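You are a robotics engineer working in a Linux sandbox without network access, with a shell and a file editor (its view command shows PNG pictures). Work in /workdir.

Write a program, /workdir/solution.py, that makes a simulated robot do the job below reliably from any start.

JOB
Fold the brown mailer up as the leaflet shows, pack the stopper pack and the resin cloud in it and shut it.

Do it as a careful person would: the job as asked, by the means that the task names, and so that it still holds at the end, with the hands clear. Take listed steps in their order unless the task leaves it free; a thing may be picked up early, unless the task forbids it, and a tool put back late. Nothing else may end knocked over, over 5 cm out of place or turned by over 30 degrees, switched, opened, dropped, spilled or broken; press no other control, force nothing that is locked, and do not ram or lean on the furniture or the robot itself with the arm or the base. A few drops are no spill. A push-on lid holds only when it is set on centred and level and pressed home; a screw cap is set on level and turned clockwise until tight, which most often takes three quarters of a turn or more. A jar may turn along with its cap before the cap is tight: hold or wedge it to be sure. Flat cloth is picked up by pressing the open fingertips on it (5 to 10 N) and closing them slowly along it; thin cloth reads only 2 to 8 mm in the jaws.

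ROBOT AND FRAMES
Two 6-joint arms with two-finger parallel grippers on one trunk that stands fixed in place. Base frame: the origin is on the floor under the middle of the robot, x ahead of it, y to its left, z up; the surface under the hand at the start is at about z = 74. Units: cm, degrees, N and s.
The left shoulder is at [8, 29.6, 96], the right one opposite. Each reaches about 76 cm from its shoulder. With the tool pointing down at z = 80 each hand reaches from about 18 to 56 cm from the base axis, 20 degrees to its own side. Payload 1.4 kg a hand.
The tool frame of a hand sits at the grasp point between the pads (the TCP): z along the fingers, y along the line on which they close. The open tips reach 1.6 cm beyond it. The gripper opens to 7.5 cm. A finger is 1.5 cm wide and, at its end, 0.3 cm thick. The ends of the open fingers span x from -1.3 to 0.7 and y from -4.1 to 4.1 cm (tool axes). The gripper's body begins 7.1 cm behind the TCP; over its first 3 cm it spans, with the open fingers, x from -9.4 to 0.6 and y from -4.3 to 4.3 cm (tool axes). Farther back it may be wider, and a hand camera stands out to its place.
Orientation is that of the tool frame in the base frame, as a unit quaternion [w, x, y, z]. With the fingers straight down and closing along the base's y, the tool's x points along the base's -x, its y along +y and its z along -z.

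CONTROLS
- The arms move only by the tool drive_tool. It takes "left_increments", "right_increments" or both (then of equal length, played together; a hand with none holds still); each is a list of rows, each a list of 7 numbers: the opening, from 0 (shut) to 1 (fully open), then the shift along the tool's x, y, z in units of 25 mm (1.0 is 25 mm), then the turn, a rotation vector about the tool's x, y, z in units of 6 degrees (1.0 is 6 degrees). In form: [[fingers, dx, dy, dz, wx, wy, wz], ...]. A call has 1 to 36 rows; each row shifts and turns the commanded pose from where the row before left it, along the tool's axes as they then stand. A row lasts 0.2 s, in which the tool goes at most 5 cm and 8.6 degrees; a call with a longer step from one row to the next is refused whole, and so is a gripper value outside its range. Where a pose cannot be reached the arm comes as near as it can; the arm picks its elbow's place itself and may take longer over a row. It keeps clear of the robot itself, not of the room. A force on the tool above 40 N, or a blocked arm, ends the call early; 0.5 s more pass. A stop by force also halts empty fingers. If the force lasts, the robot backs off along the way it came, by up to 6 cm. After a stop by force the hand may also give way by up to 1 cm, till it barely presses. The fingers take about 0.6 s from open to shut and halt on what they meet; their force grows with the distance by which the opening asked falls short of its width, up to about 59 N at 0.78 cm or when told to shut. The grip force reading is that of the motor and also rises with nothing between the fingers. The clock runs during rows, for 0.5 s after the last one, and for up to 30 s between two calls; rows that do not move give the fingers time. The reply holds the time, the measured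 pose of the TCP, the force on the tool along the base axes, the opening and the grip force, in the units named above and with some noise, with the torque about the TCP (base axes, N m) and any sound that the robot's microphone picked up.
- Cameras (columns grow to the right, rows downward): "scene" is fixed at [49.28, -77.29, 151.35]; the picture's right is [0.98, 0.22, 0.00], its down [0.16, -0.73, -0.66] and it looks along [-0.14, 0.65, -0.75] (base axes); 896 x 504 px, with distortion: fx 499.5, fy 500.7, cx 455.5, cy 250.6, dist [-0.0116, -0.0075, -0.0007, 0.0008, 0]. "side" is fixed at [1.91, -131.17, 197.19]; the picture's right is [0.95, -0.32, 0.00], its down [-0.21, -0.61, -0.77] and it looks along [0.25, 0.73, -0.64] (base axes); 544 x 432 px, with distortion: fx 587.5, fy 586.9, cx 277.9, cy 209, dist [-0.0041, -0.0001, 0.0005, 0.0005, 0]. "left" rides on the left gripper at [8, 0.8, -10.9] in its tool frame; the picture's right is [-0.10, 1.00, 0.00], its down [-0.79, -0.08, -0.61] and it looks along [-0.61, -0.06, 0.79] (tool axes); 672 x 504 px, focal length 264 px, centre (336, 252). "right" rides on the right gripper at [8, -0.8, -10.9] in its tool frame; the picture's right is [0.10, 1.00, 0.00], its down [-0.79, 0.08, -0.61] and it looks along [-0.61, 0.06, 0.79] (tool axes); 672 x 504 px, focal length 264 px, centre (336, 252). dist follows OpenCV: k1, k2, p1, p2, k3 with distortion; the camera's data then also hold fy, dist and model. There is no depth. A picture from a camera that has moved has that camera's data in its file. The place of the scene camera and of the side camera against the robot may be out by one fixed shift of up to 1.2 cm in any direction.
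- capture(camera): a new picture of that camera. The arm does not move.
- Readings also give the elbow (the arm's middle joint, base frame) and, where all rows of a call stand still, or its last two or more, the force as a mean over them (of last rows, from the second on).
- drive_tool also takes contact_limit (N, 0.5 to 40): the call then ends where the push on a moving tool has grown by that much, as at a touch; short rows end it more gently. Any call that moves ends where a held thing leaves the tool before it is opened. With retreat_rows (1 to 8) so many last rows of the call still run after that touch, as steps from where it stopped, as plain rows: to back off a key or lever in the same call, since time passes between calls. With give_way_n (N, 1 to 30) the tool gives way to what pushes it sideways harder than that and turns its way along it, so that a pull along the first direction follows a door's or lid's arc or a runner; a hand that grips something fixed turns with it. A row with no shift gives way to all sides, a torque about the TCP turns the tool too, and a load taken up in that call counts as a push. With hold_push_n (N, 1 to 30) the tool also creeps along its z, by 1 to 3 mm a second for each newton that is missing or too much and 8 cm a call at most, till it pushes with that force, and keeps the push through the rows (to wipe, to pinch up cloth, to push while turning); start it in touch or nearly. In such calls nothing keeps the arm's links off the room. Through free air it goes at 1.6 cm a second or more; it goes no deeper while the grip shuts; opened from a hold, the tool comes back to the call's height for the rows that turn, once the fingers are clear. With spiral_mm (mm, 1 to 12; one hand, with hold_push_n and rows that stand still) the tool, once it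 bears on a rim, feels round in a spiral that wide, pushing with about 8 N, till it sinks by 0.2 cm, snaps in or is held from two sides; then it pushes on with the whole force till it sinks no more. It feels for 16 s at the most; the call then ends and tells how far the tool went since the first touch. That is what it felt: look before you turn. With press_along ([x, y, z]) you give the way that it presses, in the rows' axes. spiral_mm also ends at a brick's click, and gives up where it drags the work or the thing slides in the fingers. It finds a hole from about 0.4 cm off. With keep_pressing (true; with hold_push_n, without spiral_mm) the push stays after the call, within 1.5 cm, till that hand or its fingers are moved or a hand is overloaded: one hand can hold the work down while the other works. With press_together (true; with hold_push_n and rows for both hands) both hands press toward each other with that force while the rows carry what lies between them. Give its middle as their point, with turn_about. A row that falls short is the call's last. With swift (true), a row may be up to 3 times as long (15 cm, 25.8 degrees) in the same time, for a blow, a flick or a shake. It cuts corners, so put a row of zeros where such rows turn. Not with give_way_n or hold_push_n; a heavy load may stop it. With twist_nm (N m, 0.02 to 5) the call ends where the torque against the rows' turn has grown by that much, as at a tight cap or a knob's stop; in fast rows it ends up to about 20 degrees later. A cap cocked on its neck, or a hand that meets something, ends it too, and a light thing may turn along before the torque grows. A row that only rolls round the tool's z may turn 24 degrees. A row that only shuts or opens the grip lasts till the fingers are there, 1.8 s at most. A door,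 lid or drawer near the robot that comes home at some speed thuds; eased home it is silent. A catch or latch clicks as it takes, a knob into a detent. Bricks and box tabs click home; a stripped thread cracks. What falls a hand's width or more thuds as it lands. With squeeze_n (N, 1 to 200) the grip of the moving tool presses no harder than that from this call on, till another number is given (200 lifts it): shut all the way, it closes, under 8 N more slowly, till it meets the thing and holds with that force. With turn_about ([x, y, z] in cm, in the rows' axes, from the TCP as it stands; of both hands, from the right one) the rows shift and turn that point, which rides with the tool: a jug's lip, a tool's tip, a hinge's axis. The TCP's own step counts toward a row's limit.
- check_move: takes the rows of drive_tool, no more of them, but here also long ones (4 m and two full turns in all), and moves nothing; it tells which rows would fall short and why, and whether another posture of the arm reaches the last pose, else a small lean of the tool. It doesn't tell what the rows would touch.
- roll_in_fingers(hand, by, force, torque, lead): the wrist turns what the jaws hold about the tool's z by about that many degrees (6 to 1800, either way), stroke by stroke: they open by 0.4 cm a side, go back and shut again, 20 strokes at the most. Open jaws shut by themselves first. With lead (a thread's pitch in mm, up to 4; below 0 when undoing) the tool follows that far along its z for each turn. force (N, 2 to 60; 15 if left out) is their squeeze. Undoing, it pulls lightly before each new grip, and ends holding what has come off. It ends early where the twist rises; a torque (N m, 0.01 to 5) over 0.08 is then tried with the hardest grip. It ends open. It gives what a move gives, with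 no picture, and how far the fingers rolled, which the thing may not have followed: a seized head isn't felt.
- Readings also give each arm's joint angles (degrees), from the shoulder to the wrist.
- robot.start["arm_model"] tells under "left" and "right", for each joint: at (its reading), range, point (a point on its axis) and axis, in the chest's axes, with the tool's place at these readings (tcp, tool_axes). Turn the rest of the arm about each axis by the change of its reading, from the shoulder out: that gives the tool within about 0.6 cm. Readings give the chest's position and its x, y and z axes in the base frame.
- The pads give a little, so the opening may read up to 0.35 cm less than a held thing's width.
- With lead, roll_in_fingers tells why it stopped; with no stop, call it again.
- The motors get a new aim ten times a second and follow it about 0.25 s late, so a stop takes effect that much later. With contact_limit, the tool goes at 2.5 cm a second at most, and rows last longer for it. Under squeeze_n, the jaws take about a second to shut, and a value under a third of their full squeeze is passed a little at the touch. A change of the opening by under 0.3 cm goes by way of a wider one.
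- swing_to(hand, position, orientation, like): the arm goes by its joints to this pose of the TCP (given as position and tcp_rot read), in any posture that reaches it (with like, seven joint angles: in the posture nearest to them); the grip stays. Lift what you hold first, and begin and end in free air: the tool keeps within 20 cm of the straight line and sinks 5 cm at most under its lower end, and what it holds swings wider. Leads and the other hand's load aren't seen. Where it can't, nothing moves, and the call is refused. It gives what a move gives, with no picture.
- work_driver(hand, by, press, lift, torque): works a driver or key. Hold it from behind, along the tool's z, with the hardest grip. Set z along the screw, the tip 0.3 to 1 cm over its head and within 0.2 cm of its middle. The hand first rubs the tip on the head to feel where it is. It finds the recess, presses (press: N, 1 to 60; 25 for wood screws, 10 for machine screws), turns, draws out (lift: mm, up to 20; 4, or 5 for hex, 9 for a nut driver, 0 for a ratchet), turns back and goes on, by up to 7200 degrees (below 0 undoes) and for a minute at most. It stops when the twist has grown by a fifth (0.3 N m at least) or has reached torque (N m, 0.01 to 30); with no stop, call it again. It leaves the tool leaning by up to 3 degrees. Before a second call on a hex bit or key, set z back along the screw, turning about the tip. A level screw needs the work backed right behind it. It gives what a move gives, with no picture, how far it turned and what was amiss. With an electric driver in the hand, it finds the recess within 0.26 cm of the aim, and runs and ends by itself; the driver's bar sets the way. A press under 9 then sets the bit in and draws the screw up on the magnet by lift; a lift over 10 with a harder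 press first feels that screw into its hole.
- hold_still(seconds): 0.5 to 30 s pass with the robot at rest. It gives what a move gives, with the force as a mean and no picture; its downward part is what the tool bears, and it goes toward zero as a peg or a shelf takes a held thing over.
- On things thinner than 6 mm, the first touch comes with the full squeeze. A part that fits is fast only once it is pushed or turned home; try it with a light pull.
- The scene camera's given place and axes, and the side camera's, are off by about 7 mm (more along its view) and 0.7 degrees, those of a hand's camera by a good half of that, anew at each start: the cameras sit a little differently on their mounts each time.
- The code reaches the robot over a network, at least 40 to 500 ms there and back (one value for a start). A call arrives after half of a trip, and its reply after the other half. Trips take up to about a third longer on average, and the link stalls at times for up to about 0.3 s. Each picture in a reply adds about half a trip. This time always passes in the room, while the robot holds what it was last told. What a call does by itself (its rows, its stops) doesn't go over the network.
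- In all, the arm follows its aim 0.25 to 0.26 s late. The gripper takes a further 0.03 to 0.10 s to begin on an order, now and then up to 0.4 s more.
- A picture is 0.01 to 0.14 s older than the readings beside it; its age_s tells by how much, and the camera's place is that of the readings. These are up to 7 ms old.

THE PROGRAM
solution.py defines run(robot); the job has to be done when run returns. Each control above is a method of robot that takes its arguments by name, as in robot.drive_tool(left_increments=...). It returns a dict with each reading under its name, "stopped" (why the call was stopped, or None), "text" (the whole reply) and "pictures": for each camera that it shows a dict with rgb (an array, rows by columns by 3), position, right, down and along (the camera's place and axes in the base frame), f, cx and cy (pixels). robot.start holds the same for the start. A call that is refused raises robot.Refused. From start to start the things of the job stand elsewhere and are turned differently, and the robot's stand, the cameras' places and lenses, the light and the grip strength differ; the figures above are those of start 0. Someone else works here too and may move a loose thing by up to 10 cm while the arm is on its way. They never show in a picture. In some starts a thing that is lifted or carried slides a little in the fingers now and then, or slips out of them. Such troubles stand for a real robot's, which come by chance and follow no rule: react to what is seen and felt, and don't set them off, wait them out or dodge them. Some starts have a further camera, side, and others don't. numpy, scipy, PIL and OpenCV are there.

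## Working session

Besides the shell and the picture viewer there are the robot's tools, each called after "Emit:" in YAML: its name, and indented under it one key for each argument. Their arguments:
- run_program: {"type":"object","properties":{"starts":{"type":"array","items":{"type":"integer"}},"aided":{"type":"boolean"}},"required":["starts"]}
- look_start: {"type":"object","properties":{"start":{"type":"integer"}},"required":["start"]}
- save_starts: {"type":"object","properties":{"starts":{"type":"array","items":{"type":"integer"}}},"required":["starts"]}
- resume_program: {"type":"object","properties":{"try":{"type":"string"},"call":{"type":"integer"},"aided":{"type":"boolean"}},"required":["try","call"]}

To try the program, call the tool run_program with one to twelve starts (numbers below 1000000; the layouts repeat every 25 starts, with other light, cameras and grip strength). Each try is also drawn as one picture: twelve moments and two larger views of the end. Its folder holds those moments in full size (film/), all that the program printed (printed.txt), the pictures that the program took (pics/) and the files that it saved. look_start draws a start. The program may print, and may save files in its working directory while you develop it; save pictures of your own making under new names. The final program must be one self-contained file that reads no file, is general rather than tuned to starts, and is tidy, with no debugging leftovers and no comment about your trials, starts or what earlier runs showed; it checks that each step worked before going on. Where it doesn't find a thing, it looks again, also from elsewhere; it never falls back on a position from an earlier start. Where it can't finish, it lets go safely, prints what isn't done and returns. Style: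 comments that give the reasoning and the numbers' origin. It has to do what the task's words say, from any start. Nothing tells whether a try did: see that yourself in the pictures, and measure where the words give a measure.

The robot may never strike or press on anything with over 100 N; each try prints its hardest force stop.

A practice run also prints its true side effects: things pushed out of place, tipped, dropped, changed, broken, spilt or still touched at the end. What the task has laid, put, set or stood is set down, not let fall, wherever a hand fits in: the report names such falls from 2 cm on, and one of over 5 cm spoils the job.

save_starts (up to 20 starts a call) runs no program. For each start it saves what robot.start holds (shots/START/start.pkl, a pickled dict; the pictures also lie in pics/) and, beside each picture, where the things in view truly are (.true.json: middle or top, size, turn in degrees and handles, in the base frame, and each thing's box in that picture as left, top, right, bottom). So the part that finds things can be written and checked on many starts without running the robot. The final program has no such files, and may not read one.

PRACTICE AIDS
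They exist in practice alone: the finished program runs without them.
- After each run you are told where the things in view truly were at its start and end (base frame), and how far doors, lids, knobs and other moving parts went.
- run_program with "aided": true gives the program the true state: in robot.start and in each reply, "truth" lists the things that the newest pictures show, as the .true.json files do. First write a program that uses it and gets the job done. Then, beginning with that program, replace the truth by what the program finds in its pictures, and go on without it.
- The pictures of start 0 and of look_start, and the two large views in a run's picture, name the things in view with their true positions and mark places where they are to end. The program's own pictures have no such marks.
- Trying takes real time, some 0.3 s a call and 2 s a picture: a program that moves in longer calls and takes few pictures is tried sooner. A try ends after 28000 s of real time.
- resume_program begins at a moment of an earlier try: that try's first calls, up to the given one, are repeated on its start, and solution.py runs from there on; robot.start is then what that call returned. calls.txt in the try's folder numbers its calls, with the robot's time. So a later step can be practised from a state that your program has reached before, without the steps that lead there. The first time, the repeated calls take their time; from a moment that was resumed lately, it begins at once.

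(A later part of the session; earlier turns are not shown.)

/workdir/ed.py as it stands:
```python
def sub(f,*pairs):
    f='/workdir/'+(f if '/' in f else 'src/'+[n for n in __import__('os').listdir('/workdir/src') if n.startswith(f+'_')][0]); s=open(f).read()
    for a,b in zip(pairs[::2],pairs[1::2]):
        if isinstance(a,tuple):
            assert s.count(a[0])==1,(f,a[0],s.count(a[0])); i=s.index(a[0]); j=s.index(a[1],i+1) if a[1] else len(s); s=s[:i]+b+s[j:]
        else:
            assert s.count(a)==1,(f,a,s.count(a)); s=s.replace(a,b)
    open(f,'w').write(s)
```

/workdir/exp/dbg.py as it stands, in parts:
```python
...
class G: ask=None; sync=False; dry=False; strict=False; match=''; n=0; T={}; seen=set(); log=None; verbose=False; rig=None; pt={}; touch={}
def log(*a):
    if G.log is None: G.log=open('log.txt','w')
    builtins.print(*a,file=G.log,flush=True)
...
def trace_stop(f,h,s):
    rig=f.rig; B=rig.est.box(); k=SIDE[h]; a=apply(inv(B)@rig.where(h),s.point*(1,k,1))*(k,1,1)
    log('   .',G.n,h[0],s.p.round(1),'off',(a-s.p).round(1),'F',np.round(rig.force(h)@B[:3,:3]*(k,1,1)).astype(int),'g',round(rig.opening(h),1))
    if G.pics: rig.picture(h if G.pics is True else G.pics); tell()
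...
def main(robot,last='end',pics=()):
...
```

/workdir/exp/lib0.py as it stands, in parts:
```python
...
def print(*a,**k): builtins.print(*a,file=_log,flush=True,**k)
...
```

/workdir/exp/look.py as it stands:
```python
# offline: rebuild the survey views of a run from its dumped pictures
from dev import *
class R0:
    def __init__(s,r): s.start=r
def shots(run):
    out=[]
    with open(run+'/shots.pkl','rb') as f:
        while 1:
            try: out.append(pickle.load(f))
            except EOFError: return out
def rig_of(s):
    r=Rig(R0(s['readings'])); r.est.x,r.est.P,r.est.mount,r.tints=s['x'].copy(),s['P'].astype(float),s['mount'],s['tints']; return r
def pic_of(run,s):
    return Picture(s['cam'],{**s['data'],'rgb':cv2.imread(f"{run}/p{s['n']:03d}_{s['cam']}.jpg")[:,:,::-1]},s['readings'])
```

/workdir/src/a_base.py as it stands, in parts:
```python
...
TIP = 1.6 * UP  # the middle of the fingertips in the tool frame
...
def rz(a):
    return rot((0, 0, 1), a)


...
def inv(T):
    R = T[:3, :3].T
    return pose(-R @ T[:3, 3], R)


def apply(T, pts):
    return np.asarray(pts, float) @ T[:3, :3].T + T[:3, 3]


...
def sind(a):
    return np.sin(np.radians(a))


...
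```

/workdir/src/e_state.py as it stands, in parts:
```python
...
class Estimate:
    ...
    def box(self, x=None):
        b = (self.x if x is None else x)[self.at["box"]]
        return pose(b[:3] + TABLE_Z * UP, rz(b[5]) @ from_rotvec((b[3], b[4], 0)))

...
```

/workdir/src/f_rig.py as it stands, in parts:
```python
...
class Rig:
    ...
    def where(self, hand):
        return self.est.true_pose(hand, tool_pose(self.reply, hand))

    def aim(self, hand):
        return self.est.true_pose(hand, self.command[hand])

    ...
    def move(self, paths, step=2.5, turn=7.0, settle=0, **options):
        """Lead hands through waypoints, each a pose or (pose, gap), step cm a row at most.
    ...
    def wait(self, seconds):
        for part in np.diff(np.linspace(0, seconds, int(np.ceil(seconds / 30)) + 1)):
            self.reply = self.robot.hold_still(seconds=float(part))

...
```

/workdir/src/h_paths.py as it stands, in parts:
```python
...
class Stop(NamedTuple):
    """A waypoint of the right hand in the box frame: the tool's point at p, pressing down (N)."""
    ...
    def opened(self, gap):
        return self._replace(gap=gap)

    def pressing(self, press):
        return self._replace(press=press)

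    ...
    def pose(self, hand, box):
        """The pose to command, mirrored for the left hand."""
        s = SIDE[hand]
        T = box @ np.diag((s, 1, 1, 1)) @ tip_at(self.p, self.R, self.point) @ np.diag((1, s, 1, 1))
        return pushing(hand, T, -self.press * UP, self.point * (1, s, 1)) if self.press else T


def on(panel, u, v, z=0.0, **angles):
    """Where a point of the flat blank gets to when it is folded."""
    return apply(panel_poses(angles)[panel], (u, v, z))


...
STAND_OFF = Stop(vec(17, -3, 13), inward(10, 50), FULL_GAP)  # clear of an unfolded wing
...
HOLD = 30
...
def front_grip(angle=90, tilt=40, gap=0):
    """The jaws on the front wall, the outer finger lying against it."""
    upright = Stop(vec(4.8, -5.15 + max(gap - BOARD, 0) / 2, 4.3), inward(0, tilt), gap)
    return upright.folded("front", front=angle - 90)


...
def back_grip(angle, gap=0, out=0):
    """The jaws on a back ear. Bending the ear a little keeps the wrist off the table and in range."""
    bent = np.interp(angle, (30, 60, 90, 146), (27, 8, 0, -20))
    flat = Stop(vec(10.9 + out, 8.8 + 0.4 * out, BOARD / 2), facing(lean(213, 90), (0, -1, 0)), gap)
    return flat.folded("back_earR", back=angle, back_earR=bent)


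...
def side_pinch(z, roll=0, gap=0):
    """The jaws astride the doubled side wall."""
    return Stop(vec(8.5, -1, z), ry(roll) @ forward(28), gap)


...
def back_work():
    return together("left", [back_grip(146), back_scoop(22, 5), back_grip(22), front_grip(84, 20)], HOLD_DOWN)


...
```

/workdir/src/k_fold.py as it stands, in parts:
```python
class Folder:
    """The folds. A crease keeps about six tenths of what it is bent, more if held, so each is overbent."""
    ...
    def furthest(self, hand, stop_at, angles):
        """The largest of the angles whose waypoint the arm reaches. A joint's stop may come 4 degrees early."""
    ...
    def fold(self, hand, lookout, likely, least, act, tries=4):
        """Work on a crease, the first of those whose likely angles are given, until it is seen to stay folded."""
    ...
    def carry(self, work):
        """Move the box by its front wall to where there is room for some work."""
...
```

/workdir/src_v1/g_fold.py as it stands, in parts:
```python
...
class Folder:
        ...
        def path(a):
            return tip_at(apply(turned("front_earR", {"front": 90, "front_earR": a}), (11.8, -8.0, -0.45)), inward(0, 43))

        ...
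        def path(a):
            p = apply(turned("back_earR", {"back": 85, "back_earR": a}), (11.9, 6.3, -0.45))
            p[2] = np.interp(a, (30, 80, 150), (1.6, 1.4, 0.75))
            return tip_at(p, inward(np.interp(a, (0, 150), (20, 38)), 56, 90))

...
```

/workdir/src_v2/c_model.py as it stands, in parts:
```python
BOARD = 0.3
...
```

```bash
cd /workdir && grep -c "back_scoop" src/h_paths.py src/k_fold.py; grep -c "def handholds" src/i_bench.py; grep -c "bench.drag" src/j_items.py; echo $PYTHONPATH; ls /tmp/ed.py /tmp/p.py; cat dry | head -70
```

```text
src/h_paths.py:2
src/k_fold.py:1
1
1
/tmp/p.py
#!/usr/bin/env python3
# kinematic dry run of solution.py on saved starts with perfect perception: dry start [v]
import os,sys,pickle,json,glob,time,numpy as np
n=sys.argv[1]; os.makedirs(f'/tmp/dry{n}',exist_ok=True); os.chdir(f'/tmp/dry{n}'); ns={}; exec(compile(open('/workdir/solution.py').read(),'solution.py','exec'),ns); ns['BLOB']=None; globals().update(ns)
st=pickle.load(open(f'/workdir/shots/{n}/start.pkl','rb')); TR={}
for f in glob.glob(f'/workdir/shots/{n}/pics/*.true.json'):
    T=json.load(open(f)); TR.update({t['name']:t for t in (T if isinstance(T,list) else T['things'])})
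class Fake:
    Refused=RuntimeError
    def __init__(s): s.T=dict(PARK); s.g=dict.fromkeys(HANDS,7.5); s.t=0; s.start=s.reply()
    def reply(s):
        r={'stopped':None,'text':'clock click','clock':s.t}
        for h in HANDS:
            x,y,z,w=Rotation.from_matrix(s.T[h][:3,:3]).as_quat()
            r.update({h+'_position':s.T[h][:3,3].copy(),h+'_tcp_rot':[w,x,y,z],h+'_force':[0,0,0],h+'_wrist_torque':[0,0,0],h+'_finger_gap':max(s.g[h],.25),h+'_grip_force':0})
        return r
    def drive_tool(s,**k):
        for h in HANDS:
            for row in k.get(h+'_increments',[]):
                row=np.array(row); s.g[h]=row[0]*7.5; s.T[h]=s.T[h]@pose(row[1:4]*2.5,from_rotvec(row[4:]*6))
        s.t+=.7+.2*max(len(k.get(h+'_increments',[])) for h in HANDS)
        return s.reply()
    def hold_still(s,seconds): s.t+=seconds; return s.reply()
def survey(b):
    P=[Picture(c,st['pictures'][c],st) for c in ('scene',*HANDS)]; b.rig.tints={p.camera:table_tint([p]) for p in P}
    fp=lambda k: flat_pose(*TR[k]['centre'][:2],TR[k]['yaw'])
    b.est.assume_box(fp('brown mailer'),.1,.1); b.items={k:fp(k) for k in ITEMS}
    b.table=Table([b.rig.view(p) for p in P],np.vstack([apply(b.est.box(),surface_points({})),b.item_points()])); trace_survey(b,P)
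def inspect(b,camera,moved=0,**creases):
    for k,a in creases.items(): b.est.assume(k,a[0],1)
    return b.est.angles()
Bench.survey=survey; Bench.inspect=inspect; Rig.picture=lambda *a,**k:None; Packer.glance=Packer.holds=lambda *a:True
Packer.in_box=lambda p,h,k,*a:np.linalg.norm((p.bench.items[k]-p.est.box())[:2,3])<5
def bd(b,poses,force): b.rig.move(poses); return dict.fromkeys(poses,0)
Bench.bear_down=bd
out=[]
def lg(*a):
    s=' '.join(map(str,a)).strip()
    if len(sys.argv)>2: print(s)
    elif s.startswith(('!!','route','FAILED','failed','grip')): out.append(s)
    elif s.startswith('spot'):
        if a[-2]<12: out.append(f'spot{a[3].astype(int)}:{a[-2]}')
    elif s.startswith('CHECK'): out.append('@'+a[1])
ns['log']=lg; G.dry=True; t=time.process_time()
f=Fake(); run(f); print(n,f'[{f.t:.0f}s cpu{time.process_time()-t:.0f}]',re.sub(r'(@\w+ )+(@\w+)',r'\2',re.sub(' +',' ',' '.join(k for i,k in enumerate(out) if not i or k!=out[i-1]))))ls: cannot access '/tmp/ed.py': No such file or directory
```

```bash
cd /workdir && cat >> exp/dbg.py <<'E'
def split(n=2):
    old=Folder.go
    def go(s,h,stops,*a,**k):
        for i in range(0,len(stops),n): old(s,h,stops[i:i+n],*a,**k)
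    Folder.go=go
E
cat > exp/e2.py <<'E'
def run(robot):
    G.sync=True; split(2); main(robot,last='sideR',pics=('sideR',))
E
./mk exp/e2.py runs/061_start11/ck_earsR.pkl
```

```text
(no output)
```

Emit:
resume_program:
  try: "061_start11"
  call: 205
  aided: true

```text
start 11: the program ran to its end; ended at 659 s after 122 calls; force stops 1, the hardest at 45 N; side effects: mailer front is still touched; picture: runs/062_start11/film.png
truly, at the start (base frame, cm): brown mailer middle [37.0, 1.4, 74.1], turned -61.0 degrees; stopper pack middle [40.5, -29.9, 75.0], turned 90.0 degrees; brown mailer inside top [37.3, 1.6, 74.3], turned -61.0 degrees; resin cloud middle [39.6, 31.8, 74.9], turned -162.0 degrees; long gold ray middle [30.9, -55.7, 74.6], turned 93.0 degrees; long gold ray middle [36.1, -55.7, 74.6], turned 88.0 degrees; brown mailer left outer wall middle [31.1, 11.8, 74.1], turned to -0.0 degrees (shut 90.0, open 0.0); brown mailer left wall top middle [29.4, 14.9, 74.1], turned to -0.0 degrees (shut 90.0, open 0.0); brown mailer left inner wall middle [27.7, 17.8, 74.1], turned to -0.0 degrees (shut 90.0, open 0.0); round mirror middle [42.5, -43.0, 74.7], turned -90.0 degrees; brown mailer left back ear middle [38.8, 14.8, 74.1], turned to 0.0 degrees (shut 90.0, open 0.0); brown mailer left front ear middle [24.6, 6.7, 74.1], turned to -0.0 degrees (shut 90.0, open 0.0); long gold ray middle [41.0, -55.7, 74.6], turned 91.0 degrees; brown mailer back wall middle [44.2, 5.5, 74.1], turned to -0.0 degrees (shut 90.0, open 0.0); brown mailer front wall middle [29.8, -2.7, 74.1], turned to 0.0 degrees (shut 90.0, open 0.0); long gold ray middle [46.1, -55.7, 74.6], turned 87.0 degrees
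truly, at the end (base frame, cm): brown mailer middle [44.0, 1.8, 74.2], turned -95.0 degrees; stopper pack middle [29.5, -35.6, 75.0], turned -84.0 degrees; brown mailer inside top [44.4, 1.7, 74.4], turned -95.0 degrees; resin cloud middle [45.2, 40.1, 74.9], turned -165.0 degrees; brown mailer left front ear middle [39.7, 12.9, 77.2], turned to -0.9 degrees (shut 90.0, open 0.0); brown mailer front wall middle [38.8, 2.2, 77.4], turned to 88.4 degrees (shut 90.0, open 0.0); brown mailer left outer wall middle [45.0, 13.7, 74.2], turned to 0.5 degrees (shut 90.0, open 0.0); brown mailer right wall top middle [42.9, -11.0, 79.5], turned to 28.9 degrees (shut 90.0, open 0.0); brown mailer right inner wall middle [43.2, -8.3, 81.3], turned to 72.2 degrees (shut 90.0, open 0.0); brown mailer left wall top middle [45.3, 17.2, 74.2], turned to 1.1 degrees (shut 90.0, open 0.0); brown mailer left back ear middle [50.7, 12.0, 77.1], turned to -0.7 degrees (shut 90.0, open 0.0); brown mailer back wall middle [49.7, 1.3, 77.3], turned to 78.8 degrees (shut 90.0, open 0.0); brown mailer right lid wing middle [50.6, -8.8, 85.2], turned to 0.0 degrees (shut 90.0, open 0.0); brown mailer right outer wall middle [43.1, -9.0, 76.7], turned to 51.6 degrees (shut 90.0, open 0.0); brown mailer left lid wing middle [52.3, 11.1, 85.2], turned to 0.7 degrees (shut 90.0, open 0.0); brown mailer right front ear middle [40.3, -6.5, 77.3], turned to 88.7 degrees (shut 90.0, open 0.0)
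truly, parts that move: brown mailer left outer wall turns from 90 (shut) to 0 (open) degrees: -0 at the start, -0.2 to 2.9 on the way, 0.5 at the end; brown mailer left wall top turns from 90 (shut) to 0 (open) degrees: -0 at the start, -0 to 2.4 on the way, 1.1 at the end; brown mailer left inner wall turns from 90 (shut) to 0 (open) degrees: -0 at the start, -0.1 to -0 on the way, -0 at the end; brown mailer left back ear turns from 90 (shut) to 0 (open) degrees: 0 at the start, -17.8 to 27 on the way, -0.7 at the end; brown mailer left front ear turns from 90 (shut) to 0 (open) degrees: -0 at the start, -10.4 to -0 on the way, -0.9 at the end; brown mailer back wall turns from 90 (shut) to 0 (open) degrees: -0 at the start, -0.1 to 86.7 on the way, 78.8 at the end; brown mailer front wall turns from 90 (shut) to 0 (open) degrees: 0 at the start, 0 to 141.5 on the way, 88.4 at the end; brown mailer right front ear turns from 90 (shut) to 0 (open) degrees: -0 at the start, -10.4 to 152.7 on the way, 88.7 at the end
```

```bash
cd /workdir; V=1 ./lg | sed -E 's/TRUE \[[^]]*\]//; s/(back|front)[=?][0-9]+ //g' | cut -c1-150 | paste -sd' ' | sed 's/ \.\([0-9]\)/\n\1/g'
```

```text
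#### 062_start11 == fold outerR 0
206 r [25.3 -1. 2.5] off [0.3 -0.3 -0.1] F [-1 -3 2] g 0.0  -94.0 0 backER?76 frontER=89
209 r [20.5 -1. 1. ] off [0.2 -0.1 -0. ] F [1 1 2] g 0.0  -94.0 5 backER?76 frontER=89
211 r [20.7 -1. 1.7] off [0.2 -0.1 -0.1] F [0 1 -4] g 0.0  -94.0 5 backER?76 frontER=89
214 r [18.6 -1. 6.5] off [0.4 -0.1 -0.3] F [1 1 -5] g 0.0  -94.0 1 backER=76 frontER=89 innerR=9 outerR=26 topR=10
216 r [15.5 -1. 9.4] off [0.5 0. -0.3] F [2 0 -4] g 0.0  -94.0 1 backER=77 frontER=89 innerR=8 outerR=46 topR=9
218 r [11.2 -1. 10.7] off [0.3 -0. -0.1] F [3 -4 3] g 6.0  -94.0 1 backER=84 frontER=89 innerR=6 outerR=72 topR=7
220 r [7.5 -1. 10.5] off [0.3 -0. -0.1] F [3 -3 3] g 7.5  -94.0 1 backER=90 frontER=90 innerR=8 outerR=90 topR=10
222 r [5.4 -1. 8.6] off [0.4 0.1 -0.2] F [5 -3 4] g 5.2  -94.0 1 backER=91 frontER=90 innerR=12 outerR=90 topR=46
224 r [4.7 -1. 6. ] off [-0.1 0.3 0.3] F [3 -3 2] g 4.8  -94.0 1 backER=94 frontER=90 innerR=31 outerR=90 topR=67
226 r [5.1 -1. 3.6] off [-0.2 0.5 0.3] F [2 -2 4] g 3.7  -94.0 1 backER=89 frontER=89 innerR=62 outerR=87 topR=70
228 r [6.8 -1. 2. ] off [-0.1 0.5 0.2] F [-2 0 3] g 2.2  -94.0 1 backER=89 frontER=89 innerR=101 outerR=89 topR=63
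230 r [8.5 -1. 1.6] off [-0.2 0.3 -0.2] F [2 -3 6] g 1.3  -94.0 1 backER=90 frontER=90 innerR=112 outerR=90 topR=63
232 r [8.5 -1. 1.4] off [-0.2 0.1 -0.2] F [5 -6 14] g 0.9  -94.0 1 backER=90 frontER=90 innerR=117 outerR=90 topR=62
234 r [8.5 -1. 1.4] off [-0.2 -0.1 -0.4] F [5 -5 25] g 0.9  -94.0 1 backER=90 frontER=90 innerR=116 outerR=90 topR=63
236 r [8.5 -1. 1.4] off [0.1 -0.5 -1. ] F [5 -2 30] g 0.9  -94.0 1 backER=90 frontER=90 innerR=116 outerR=90 topR=64 238 >> stopped in row 4 (right hand): the force on the tool passed its limit at 45 N (the readings are from after the stop); the commanded pose is now failed: a move ended early: stopped in row 4 (right hand): the force on the tool passed its limit at 45 N (the readings are from after the stop); the 
241 r [17. -3. 13.] off [-0. 0. -0.] F [0 2 -2] g 7.5  -95.0 1 backER?78 frontER=89 innerR=69 outerR=51 topR=37 243 44.3 1.5 -94 err 0.2 0.8 1 tilt 1 outerR:50~1(51) topR:35~19(37) innerR:71~18(69) m 194/199 == fold outerR 1
244 r [15.2 -1. 3.3] off [-0.1 0.2 0.2] F [1 0 3] g 7.5  -95.0 1 backER=78 frontER=89 innerR=69 outerR=51 topR=37
246 r [9.2 -1. 3.3] off [0.1 0.1 0.2] F [3 -4 2] g 7.5  -94.0 0 backER=86 frontER=89 innerR=68 outerR=78 topR=37
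248 r [4.7 -1. 6. ] off [0. 0.1 0.1] F [2 -1 -1] g 4.6  -94.0 0 backER=87 frontER=89 innerR=73 outerR=83 topR=39
250 r [5.1 -1. 3.6] off [-0.4 0.3 0.4] F [-2 4 1] g 4.0  -94.0 0 backER=88 frontER=89 innerR=91 outerR=87 topR=44
252 r [6.8 -1. 2. ] off [-0.4 0.4 0.6] F [-3 1 3] g 2.3  -94.0 0 backER=89 frontER=89 innerR=106 outerR=89 topR=56
254 r [8.5 -1. 1.6] off [-0.5 0.3 0.2] F [-1 0 5] g 1.3  -94.0 0 backER=90 frontER=90 innerR=118 outerR=90 topR=56
256 r [8.5 -1. 1.4] off [-0.4 0.2 0.1] F [4 -4 12] g 0.9  -94.0 0 backER=90 frontER=90 innerR=122 outerR=90 topR=58
258 r [8.5 -1. 1.4] off [-0.5 -0. -0.1] F [5 -4 24] g 0.9  -94.0 0 backER=90 frontER=90 innerR=120 outerR=90 topR=59
260 r [8.5 -1. 1.4] off [-0.2 -0.4 -0.7] F [4 -3 28] g 0.9  -94.0 0 backER=90 frontER=90 innerR=120 outerR=90 topR=60
262 r [8.5 -1. 1.4] off [-0.1 -0.4 -1.1] F [4 -4 33] g 0.9  -94.0 0 backER=90 frontER=90 innerR=119 outerR=90 topR=60
264 r [8.5 -1. 2.2] off [-0.5 0.3 0.2] F [-3 1 -2] g 3.0  -95.0 1 backER=89 frontER=89 innerR=109 outerR=89 topR=52
266 r [8.5 -1. 12. ] off [-0.1 0.1 0.1] F [0 0 -3] g 7.5  -95.0 1 backER=78 frontER=89 innerR=72 outerR=52 topR=37
268 r [17. -3. 13.] off [-0. 0.1 0. ] F [-1 4 0] g 7.5  -95.0 1 backER?78 frontER=89 innerR=72 outerR=52 topR=37 270 44.4 1.3 -95 err 0.5 0.8 0 tilt 1 outerR:51~1(52) topR:36~20(37) innerR:73~19(72) m 202/207 == fold outerR 2
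271 r [15.2 -1. 3.3] off [-0.2 0.2 0.3] F [1 0 2] g 7.5  -95.0 1 backER=78 frontER=89 innerR=72 outerR=52 topR=37
273 r [9.2 -1. 3.3] off [0.1 0.1 0.1] F [4 -3 1] g 7.5  -94.0 0 backER=85 frontER=89 innerR=71 outerR=74 topR=37
275 r [4.7 -1. 6. ] off [0.1 0.1 0.2] F [3 -2 2] g 4.6  -94.0 0 backER=86 frontER=89 innerR=75 outerR=79 topR=39 277 >> stopped in row 4 (right hand): the held thing left the tool; the commanded pose is now the measured one
277 r [5.1 -1. 3.6] off [-0.9 0.7 1.7] F [1 -1 0] g 4.2  -94.0 0 backER=89 frontER=91 innerR=84 outerR=87 topR=35
279 r [6.8 -1. 2. ] off [-0.4 0.1 0.2] F [-2 0 2] g 2.3  -94.0 0 backER=89 frontER=89 innerR=110 outerR=90 topR=56
281 r [8.5 -1. 1.6] off [-0.4 -0.4 -0.5] F [-3 1 2] g 1.3  -95.0 1 backER=90 frontER=90 innerR=120 outerR=90 topR=58
283 r [8.5 -1. 1.4] off [-0.4 -0.5 -0.5] F [3 -4 10] g 0.9  -95.0 0 backER=90 frontER=90 innerR=120 outerR=90 topR=60
285 r [8.5 -1. 1.4] off [-0.5 -0.7 -0.7] F [5 -5 23] g 0.9  -95.0 0 backER=90 frontER=90 innerR=119 outerR=90 topR=61
287 r [8.5 -1. 1.4] off [-0.3 -1. -1.2] F [3 -3 28] g 0.9  -95.0 0 backER=90 frontER=90 innerR=119 outerR=90 topR=61
289 r [8.5 -1. 1.4] off [-0.2 -1.2 -1.4] F [3 -2 36] g 0.9  -95.0 0 backER=90 frontER=90 innerR=118 outerR=90 topR=62
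291 r [8.5 -1. 2.2] off [-0.3 -0.1 -0.2] F [-2 1 -2] g 3.0  -95.0 1 backER=89 frontER=89 innerR=112 outerR=90 topR=54
293 r [8.5 -1. 12. ] off [-0. -0.2 -0.3] F [-1 0 -3] g 7.5  -95.0 1 backER=78 frontER=89 innerR=72 outerR=52 topR=37
296 r [17. -3. 13.] off [-0. -0.1 -0.1] F [-1 2 -1] g 7.5  -95.0 1 backER?78 frontER=89 innerR=72 outerR=52 topR=37 298 44.7 1.3 -95 err 0.4 0.8 0 tilt 1 outerR:50~1(52) topR:36~20(37) innerR:72~19(72) m 203/219 == fold outerR 3
299 r [15.2 -1. 3.3] off [-0.1 0. 0.3] F [1 -1 4] g 7.5  -95.0 1 backER=78 frontER=89 innerR=72 outerR=52 topR=37
301 r [9.2 -1. 3.3] off [0.2 0.2 0.2] F [4 -4 3] g 7.5  -94.0 0 backER=85 frontER=89 innerR=71 outerR=75 topR=37
303 r [4.7 -1. 6. ] off [0.1 0. 0.2] F [4 -4 1] g 4.6  -94.0 0 backER=86 frontER=89 innerR=75 outerR=79 topR=38 305 >> stopped in row 4 (right hand): the held thing left the tool; the commanded pose is now the measured one
305 r [5.1 -1. 3.6] off [-0.6 0.4 1. ] F [-5 4 0] g 4.0  -94.0 0 backER=88 frontER=89 innerR=98 outerR=86 topR=33
307 r [6.8 -1. 2. ] off [-0.6 0.3 0.5] F [-1 0 3] g 2.2  -94.0 0 backER=89 frontER=90 innerR=114 outerR=90 topR=50
309 r [8.5 -1. 1.6] off [-0.6 -0. -0. ] F [2 -3 3] g 1.7  -95.0 0 backER=90 frontER=90 innerR=121 outerR=90 topR=54
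311 r [8.5 -1. 1.4] off [-0.5 -0.3 -0.1] F [2 -4 9] g 0.9  -95.0 0 backER=90 frontER=90 innerR=121 outerR=90 topR=58
313 r [8.5 -1. 1.4] off [-0.5 -0.5 -0.3] F [5 -6 24] g 0.9  -95.0 0 backER=90 frontER=90 innerR=120 outerR=90 topR=60
315 r [8.5 -1. 1.4] off [-0.3 -0.8 -0.8] F [2 -2 27] g 0.9  -95.0 0 backER=90 frontER=90 innerR=120 outerR=90 topR=60
317 r [8.5 -1. 1.4] off [-0.2 -0.9 -1.1] F [2 -3 37] g 0.9  -95.0 0 backER=90 frontER=90 innerR=119 outerR=90 topR=60
319 r [8.5 -1. 2.2] off [-0.4 0.1 0.1] F [-1 -1 -3] g 3.0  -95.0 0 backER=89 frontER=90 innerR=114 outerR=90 topR=51
321 r [8.5 -1. 12. ] off [-0. 0. 0.] F [0 0 -3] g 7.5  -95.0 1 backER=78 frontER=89 innerR=72 outerR=52 topR=29
324 r [17. -3. 13.] off [0. -0.1 0.1] F [-1 4 0] g 7.5  -95.0 1 backER?78 frontER=89 innerR=72 outerR=52 topR=29 326 44.7 1.4 -95 err 0.3 0.7 -0 tilt 1 outerR:50~1(52) topR:27~19(29) innerR:74~18(72) m 177/181 FAILED sideR the crease 'outerR' does not stay folded  -95.0 1 backER?78 frontER=89 innerR=72 outerR=52 topR=29
```

```bash
cd /workdir && grep -o "back[=?][0-9]*" runs/062_start11/log.txt | uniq -c | tr '\n' ' '; python3 - <<'E'
import sys; sys.path.insert(0,'exp')
from look import *
for run in ('runs/061_start11','runs/062_start11'):
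  for s in shots(run):
    if 165<s['n']<245:
        t=s['truth']; 
        if s['n'] in(171,199): print(t.keys(), t.get('wingR'),t.get('back_earR'))
        m=t.get('brown mailer')
        if m:
            B=pose([*m['centre'][:2],74],rz(m['yaw']))
            print(s['n'],s['cam'][0],m['centre'][2],[(k,apply(inv(B),t[k]['centre']).round(1).tolist()) for k in ('wingR','wingL','back_earR') if k in t], t.get('back',{}).get('now'))
E
```

```text
      1 back=82       3 back=81       1 back=80       3 back=77       4 back=78       2 back=79       1 back=80       2 back=79       4 back=77       4 back=78       5 back=79       1 back=77       1 back=76       1 back=78      10 back=79       2 back=77       5 back=78       6 back=79 170 l 74.2 [('wingR', [10.0, 6.2, 11.4]), ('wingL', [-10.0, 6.2, 11.4]), ('back_earR', [10.8, 5.4, 3.1])] None
dict_keys(['outerR', 'resin cloud', 'innerL', 'wingL', 'outerL', 'stopper pack', 'inside', 'back_earR', 'topL', 'back_earL', 'wingR', 'front_earR', 'front_earL', 'brown mailer', 'topR', 'innerR']) {'name': 'brown mailer right lid wing', 'centre': [53.9, -4.9, 85.4], 'handles': [[54.8, -7.0, 86.4]], 'moves': 'turns', 'axis': [-0.1, -0.04, -0.99], 'pivot': [53.1, -2.7, 85.2], 'now': 0.0, 'shut_open': [90.0, 0.0]} {'name': 'brown mailer right back ear', 'centre': [53.4, -5.9, 77.1], 'handles': [[54.0, -7.4, 76.8]], 'moves': 'turns', 'axis': [-0.09, -0.03, -1.0], 'pivot': [52.6, -3.7, 77.4], 'now': -1.0, 'shut_open': [90.0, 0.0]}
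171 s 74.2 [('wingR', [10.0, 6.2, 11.4]), ('wingL', [-10.0, 6.2, 11.4]), ('back_earR', [10.8, 5.4, 3.1])] None
173 l 74.2 [('wingL', [-10.0, 6.2, 11.4]), ('back_earR', [10.8, 5.4, 3.1])] 84.2
181 l 74.2 [('wingR', [9.9, 6.4, 11.4]), ('wingL', [-10.1, 6.2, 11.4]), ('back_earR', [10.7, 5.7, 3.2])] None
182 s 74.2 [('wingR', [9.9, 6.4, 11.4]), ('wingL', [-10.1, 6.2, 11.4]), ('back_earR', [10.7, 5.7, 3.2])] None
184 l 74.2 [('wingL', [-10.1, 6.2, 11.4]), ('back_earR', [10.7, 5.7, 3.2])] None
192 r 74.2 [('wingR', [10.0, 7.0, 11.3]), ('wingL', [-10.0, 7.0, 11.3])] 81.3
198 r 74.2 [('wingR', [10.0, 6.7, 11.3]), ('wingL', [-10.0, 6.7, 11.3])] 82.4
dict_keys(['front', 'back', 'resin cloud', 'wingL', 'outerL', 'stopper pack', 'inside', 'topL', 'lid', 'back_earL', 'wingR', 'front_earR', 'front_earL', 'brown mailer', 'topR', 'innerR']) {'name': 'brown mailer right lid wing', 'centre': [49.6, -8.1, 85.3], 'handles': [[49.6, -10.4, 86.3]], 'moves': 'turns', 'axis': [-0.15, 0.01, -0.99], 'pivot': [49.8, -5.8, 85.2], 'now': 0.0, 'shut_open': [90.0, 0.0]} None
199 s 74.2 [('wingR', [10.0, 6.7, 11.3]), ('wingL', [-10.0, 6.7, 11.3])] 82.4
205 r 74.2 [('wingR', [10.0, 6.9, 11.3]), ('wingL', [-10.0, 6.8, 11.3])] 81.5
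221 r 74.3 [('wingR', [10.1, 7.5, 11.2]), ('wingL', [-10.0, 7.6, 11.2])] 79.2
231 r 74.2 [('wingR', [10.0, 6.7, 11.4]), ('wingL', [-10.1, 6.5, 11.3])] 83.3
232 s 74.2 [('wingR', [10.0, 6.7, 11.4]), ('wingL', [-10.1, 6.5, 11.3])] 83.3
242 r 75.3 [('wingR', [8.9, 5.9, 13.4]), ('wingL', [-10.9, 5.9, 11.5])] 86.7
243 s 75.3 [('wingR', [8.9, 5.8, 13.4]), ('wingL', [-10.9, 5.9, 11.5])] 86.7
244 l 75.3 [('wingR', [8.9, 5.8, 13.4]), ('wingL', [-10.9, 5.9, 11.5])] 86.7
207 r 74.2 [('wingL', [-10.0, 6.8, 11.3])] 81.5
210 r 75.2 [('wingL', [-10.9, 6.9, 11.4])] 81.4
212 r 75.2 [('wingL', [-10.9, 6.9, 11.4])] 81.4
215 r 74.3 [('wingR', [10.2, 7.0, 11.3]), ('back_earR', [9.1, 3.4, 3.5])] 81.1
217 r 74.3 [('wingR', [10.1, 7.0, 11.2]), ('back_earR', [9.1, 3.4, 3.5])] 80.3
219 r 74.3 [('wingR', [10.2, 7.6, 11.1]), ('back_earR', [8.8, 3.5, 3.6])] 77.2
221 r 74.3 [('wingR', [10.2, 7.6, 11.1]), ('back_earR', [8.5, 3.5, 3.6])] 77.1
223 r 74.3 [('wingR', [10.1, 7.6, 11.1]), ('back_earR', [8.5, 3.5, 3.6])] 77.2
225 r 74.3 [('wingR', [10.2, 7.6, 11.1]), ('back_earR', [8.5, 3.5, 3.6])] 77.6
227 r 74.3 [('wingR', [10.2, 7.5, 11.1]), ('back_earR', [8.7, 3.5, 3.6])] 77.8
229 r 74.3 [('wingR', [10.1, 7.5, 11.2]), ('back_earR', [8.6, 3.6, 3.6])] 78.0
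231 r 74.3 [('wingR', [10.1, 7.4, 11.2]), ('back_earR', [8.5, 3.5, 3.6])] 78.3
233 r 74.3 [('wingR', [10.1, 7.3, 11.2]), ('back_earR', [8.5, 3.4, 3.5])] 79.1
235 r 74.2 [('wingR', [10.1, 7.2, 11.2]), ('back_earR', [8.5, 3.4, 3.5])] 79.4
237 r 74.2 [('wingR', [10.1, 7.2, 11.2]), ('back_earR', [8.5, 3.4, 3.5])] 79.6
242 r 74.2 [('wingR', [9.9, 7.5, 11.2]), ('wingL', [-10.1, 7.3, 11.2])] 79.4
243 r 74.2 [('wingR', [9.9, 7.5, 11.2]), ('wingL', [-10.1, 7.3, 11.2])] 79.4
```

```bash
cd /workdir && cat > /tmp/p.py <<'E'
from ed import sub
sub('h',
'''def ear_push(wall, angle):''','''def pushed_on(grip_at, most, angle, overlap):
    """Past the most that the wrist turns, the jaws open a little and the upper finger pushes on.

    overlap is how far the card reaches in between the fingers."""
    R, play = grip_at(most).R, overlap * sind(angle - most)
    return Stop(grip_at(angle).p, R, BOARD + play, TIP + (0, np.sign(R[2, 1]) * play / 2, 0))


def ear_push(wall, angle):''',
'-0.45, back=85, back_earR','-0.45, back=86, back_earR',
'for a in (143, 90)]','for a in (138, 90)]',
'[back_grip(146), back_scoop','[back_grip(140), back_scoop',
)
sub('k',
'''    def clamp(self, hand):''','''    def insist(self, hand, stop):
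        """Make up for what the soft arm has given way at a waypoint."""
        for _ in range(2):
            miss = apply(stop.pose(hand, self.est.box()), TIP) - apply(self.rig.where(hand), TIP)
            if np.linalg.norm(miss) > 0.2:
                self.rig.move({hand: pose(np.clip(miss, -0.7, 0.7)) @ self.rig.aim(hand)}, 0.4)
        trace_stop(self, hand, stop)  # DEBUG

    def overbend(self, grip_at, start, end, overlap):
        """Bend a wall in the left hand's jaws far over, hold it there, and bring it back upright."""
        most = self.furthest("left", grip_at, range(120, 146))
        turn = [grip_at(a) for a in np.linspace(start, most, 10)]
        push = [pushed_on(grip_at, most, a, overlap) for a in np.linspace(most, end, 4)[1:]]
        log("most", most)  # DEBUG
        self.go("left", turn + push, 1, 5)
        self.insist("left", push[-1])
        self.rig.wait(HOLD)
        self.go("left", push[::-1] + [grip_at(a).opened(0.5) for a in np.linspace(most, 92, 6)], 1)

    def clamp(self, hand):''',
('            most = self.furthest("left", lambda a: front_grip(a, 20)','            self.carry(back_work())'),
'''            self.overbend(lambda a: front_grip(a, 20), 90, 157, 2.5)
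            self.clamp("left")
''',
'grip = front_grip(86, 20)','grip = front_grip(92, 20)',
'{"front": (86, 65, 40, 20)}, 82','{"front": (92, 65, 40, 20)}, 82',
('            most = self.furthest("left", back_grip','        self.fold("left", STAND_OFF'),
'''            self.overbend(back_grip, max(angle, 20), 162, 1.9)
            self.go("left", [back_grip(92, 3), back_grip(92, 3, 5)])

''',
'{"back": (86, 65, 40, 20)}, 83','{"back": (92, 65, 40, 20)}, 87',
('            self.go(hand, [side_pinch(1.6, 0, 1.3).pressing(6)]','            self.go(hand, [side_pinch(1.6), '),
'''            self.go(hand, [side_pinch(1.6, 0, 1.3)], 0.3)
            self.go(hand, [side_pinch(1.3, -3)], 0.5, settle=4, squeeze_n=22)
            for z in (0.8, 0.3, -0.1):
                if "click" not in rig.reply["text"]:
                    self.go(hand, [side_pinch(z, -5)], 0.3)
''')
E
python3 /tmp/p.py; cat > exp/e1.py <<'E'
def run(robot):
    G.sync=True; main(robot,pics=('front','back','sideR','sideL','wings','lid'))
E
./mk exp/e1.py; export OMP_NUM_THREADS=1; (for s in 20 2 ; do ./dry $s; done) & (for s in 11 19; do ./dry $s; done); wait
```

```text
11 [646s cpu19] @survey spot[ 48 0 -35]:-5 spot[ 48 -4 -60]:1 spot[ 48 -8 -55]:6 spot[ 44 -8 -75]:-4 spot[ 48 -6 -65]:4 grip stopper pack 14 right 0 23 @clear spot[ 48 0 -35]:-5 @pf spot[ 48 -6 -55]:1 @pb spot[ 48 -6 -55]:1 spot[ 46 -8 -55]:1 spot[ 48 -8 -60]:6 @sideL grip stopper pack 14 right 0 29 route right 14 16 grip resin cloud 14 left 180 29 route left 15 28 @pack spot[ 52 -8 -85]:10 spot[ 52 -8 -105]:10 @wings spot[ 50 -8 -105]:11 @end
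20 [668s cpu31] @survey grip stopper pack 14 right 180 35 grip resin cloud 7 left 180 0 @pf spot[ 46 6 -40]:11 @pb spot[ 46 6 -40]:11 @front !! close 88 1.2 !! close 90 1.2 @sideL grip stopper pack 14 right 180 35 route right 17 28 grip resin cloud 14 left 180 23 !! close 168 0.7 @pack spot[ 42 16 -70]:10 spot[ 42 16 -80]:10 @end
19 [666s cpu27] @survey spot[ 46 18 -55]:11 spot[ 42 22 -55]:11 grip stopper pack 1 left 180 48 grip stopper pack 14 left 180 35 @pf spot[ 46 18 -55]:11 @pb spot[ 46 18 -55]:11 @sideL grip stopper pack 14 left 180 35 route left 19 22 grip resin cloud 14 left 180 35 !! close 162 -1.2 route left 19 12 @pack spot[ 46 18 -70]:10 spot[ 46 18 -90]:10 @wings spot[ 40 16 -100]:-2 @end
2 [625s cpu22] @survey grip resin cloud 14 left 0 35 @sideL grip stopper pack 14 right 180 35 route right 16 17 grip resin cloud 14 left 0 29 route left 16 18 @pack spot[ 48 0 -85]:10 spot[ 48 0 -90]:10 @end
```

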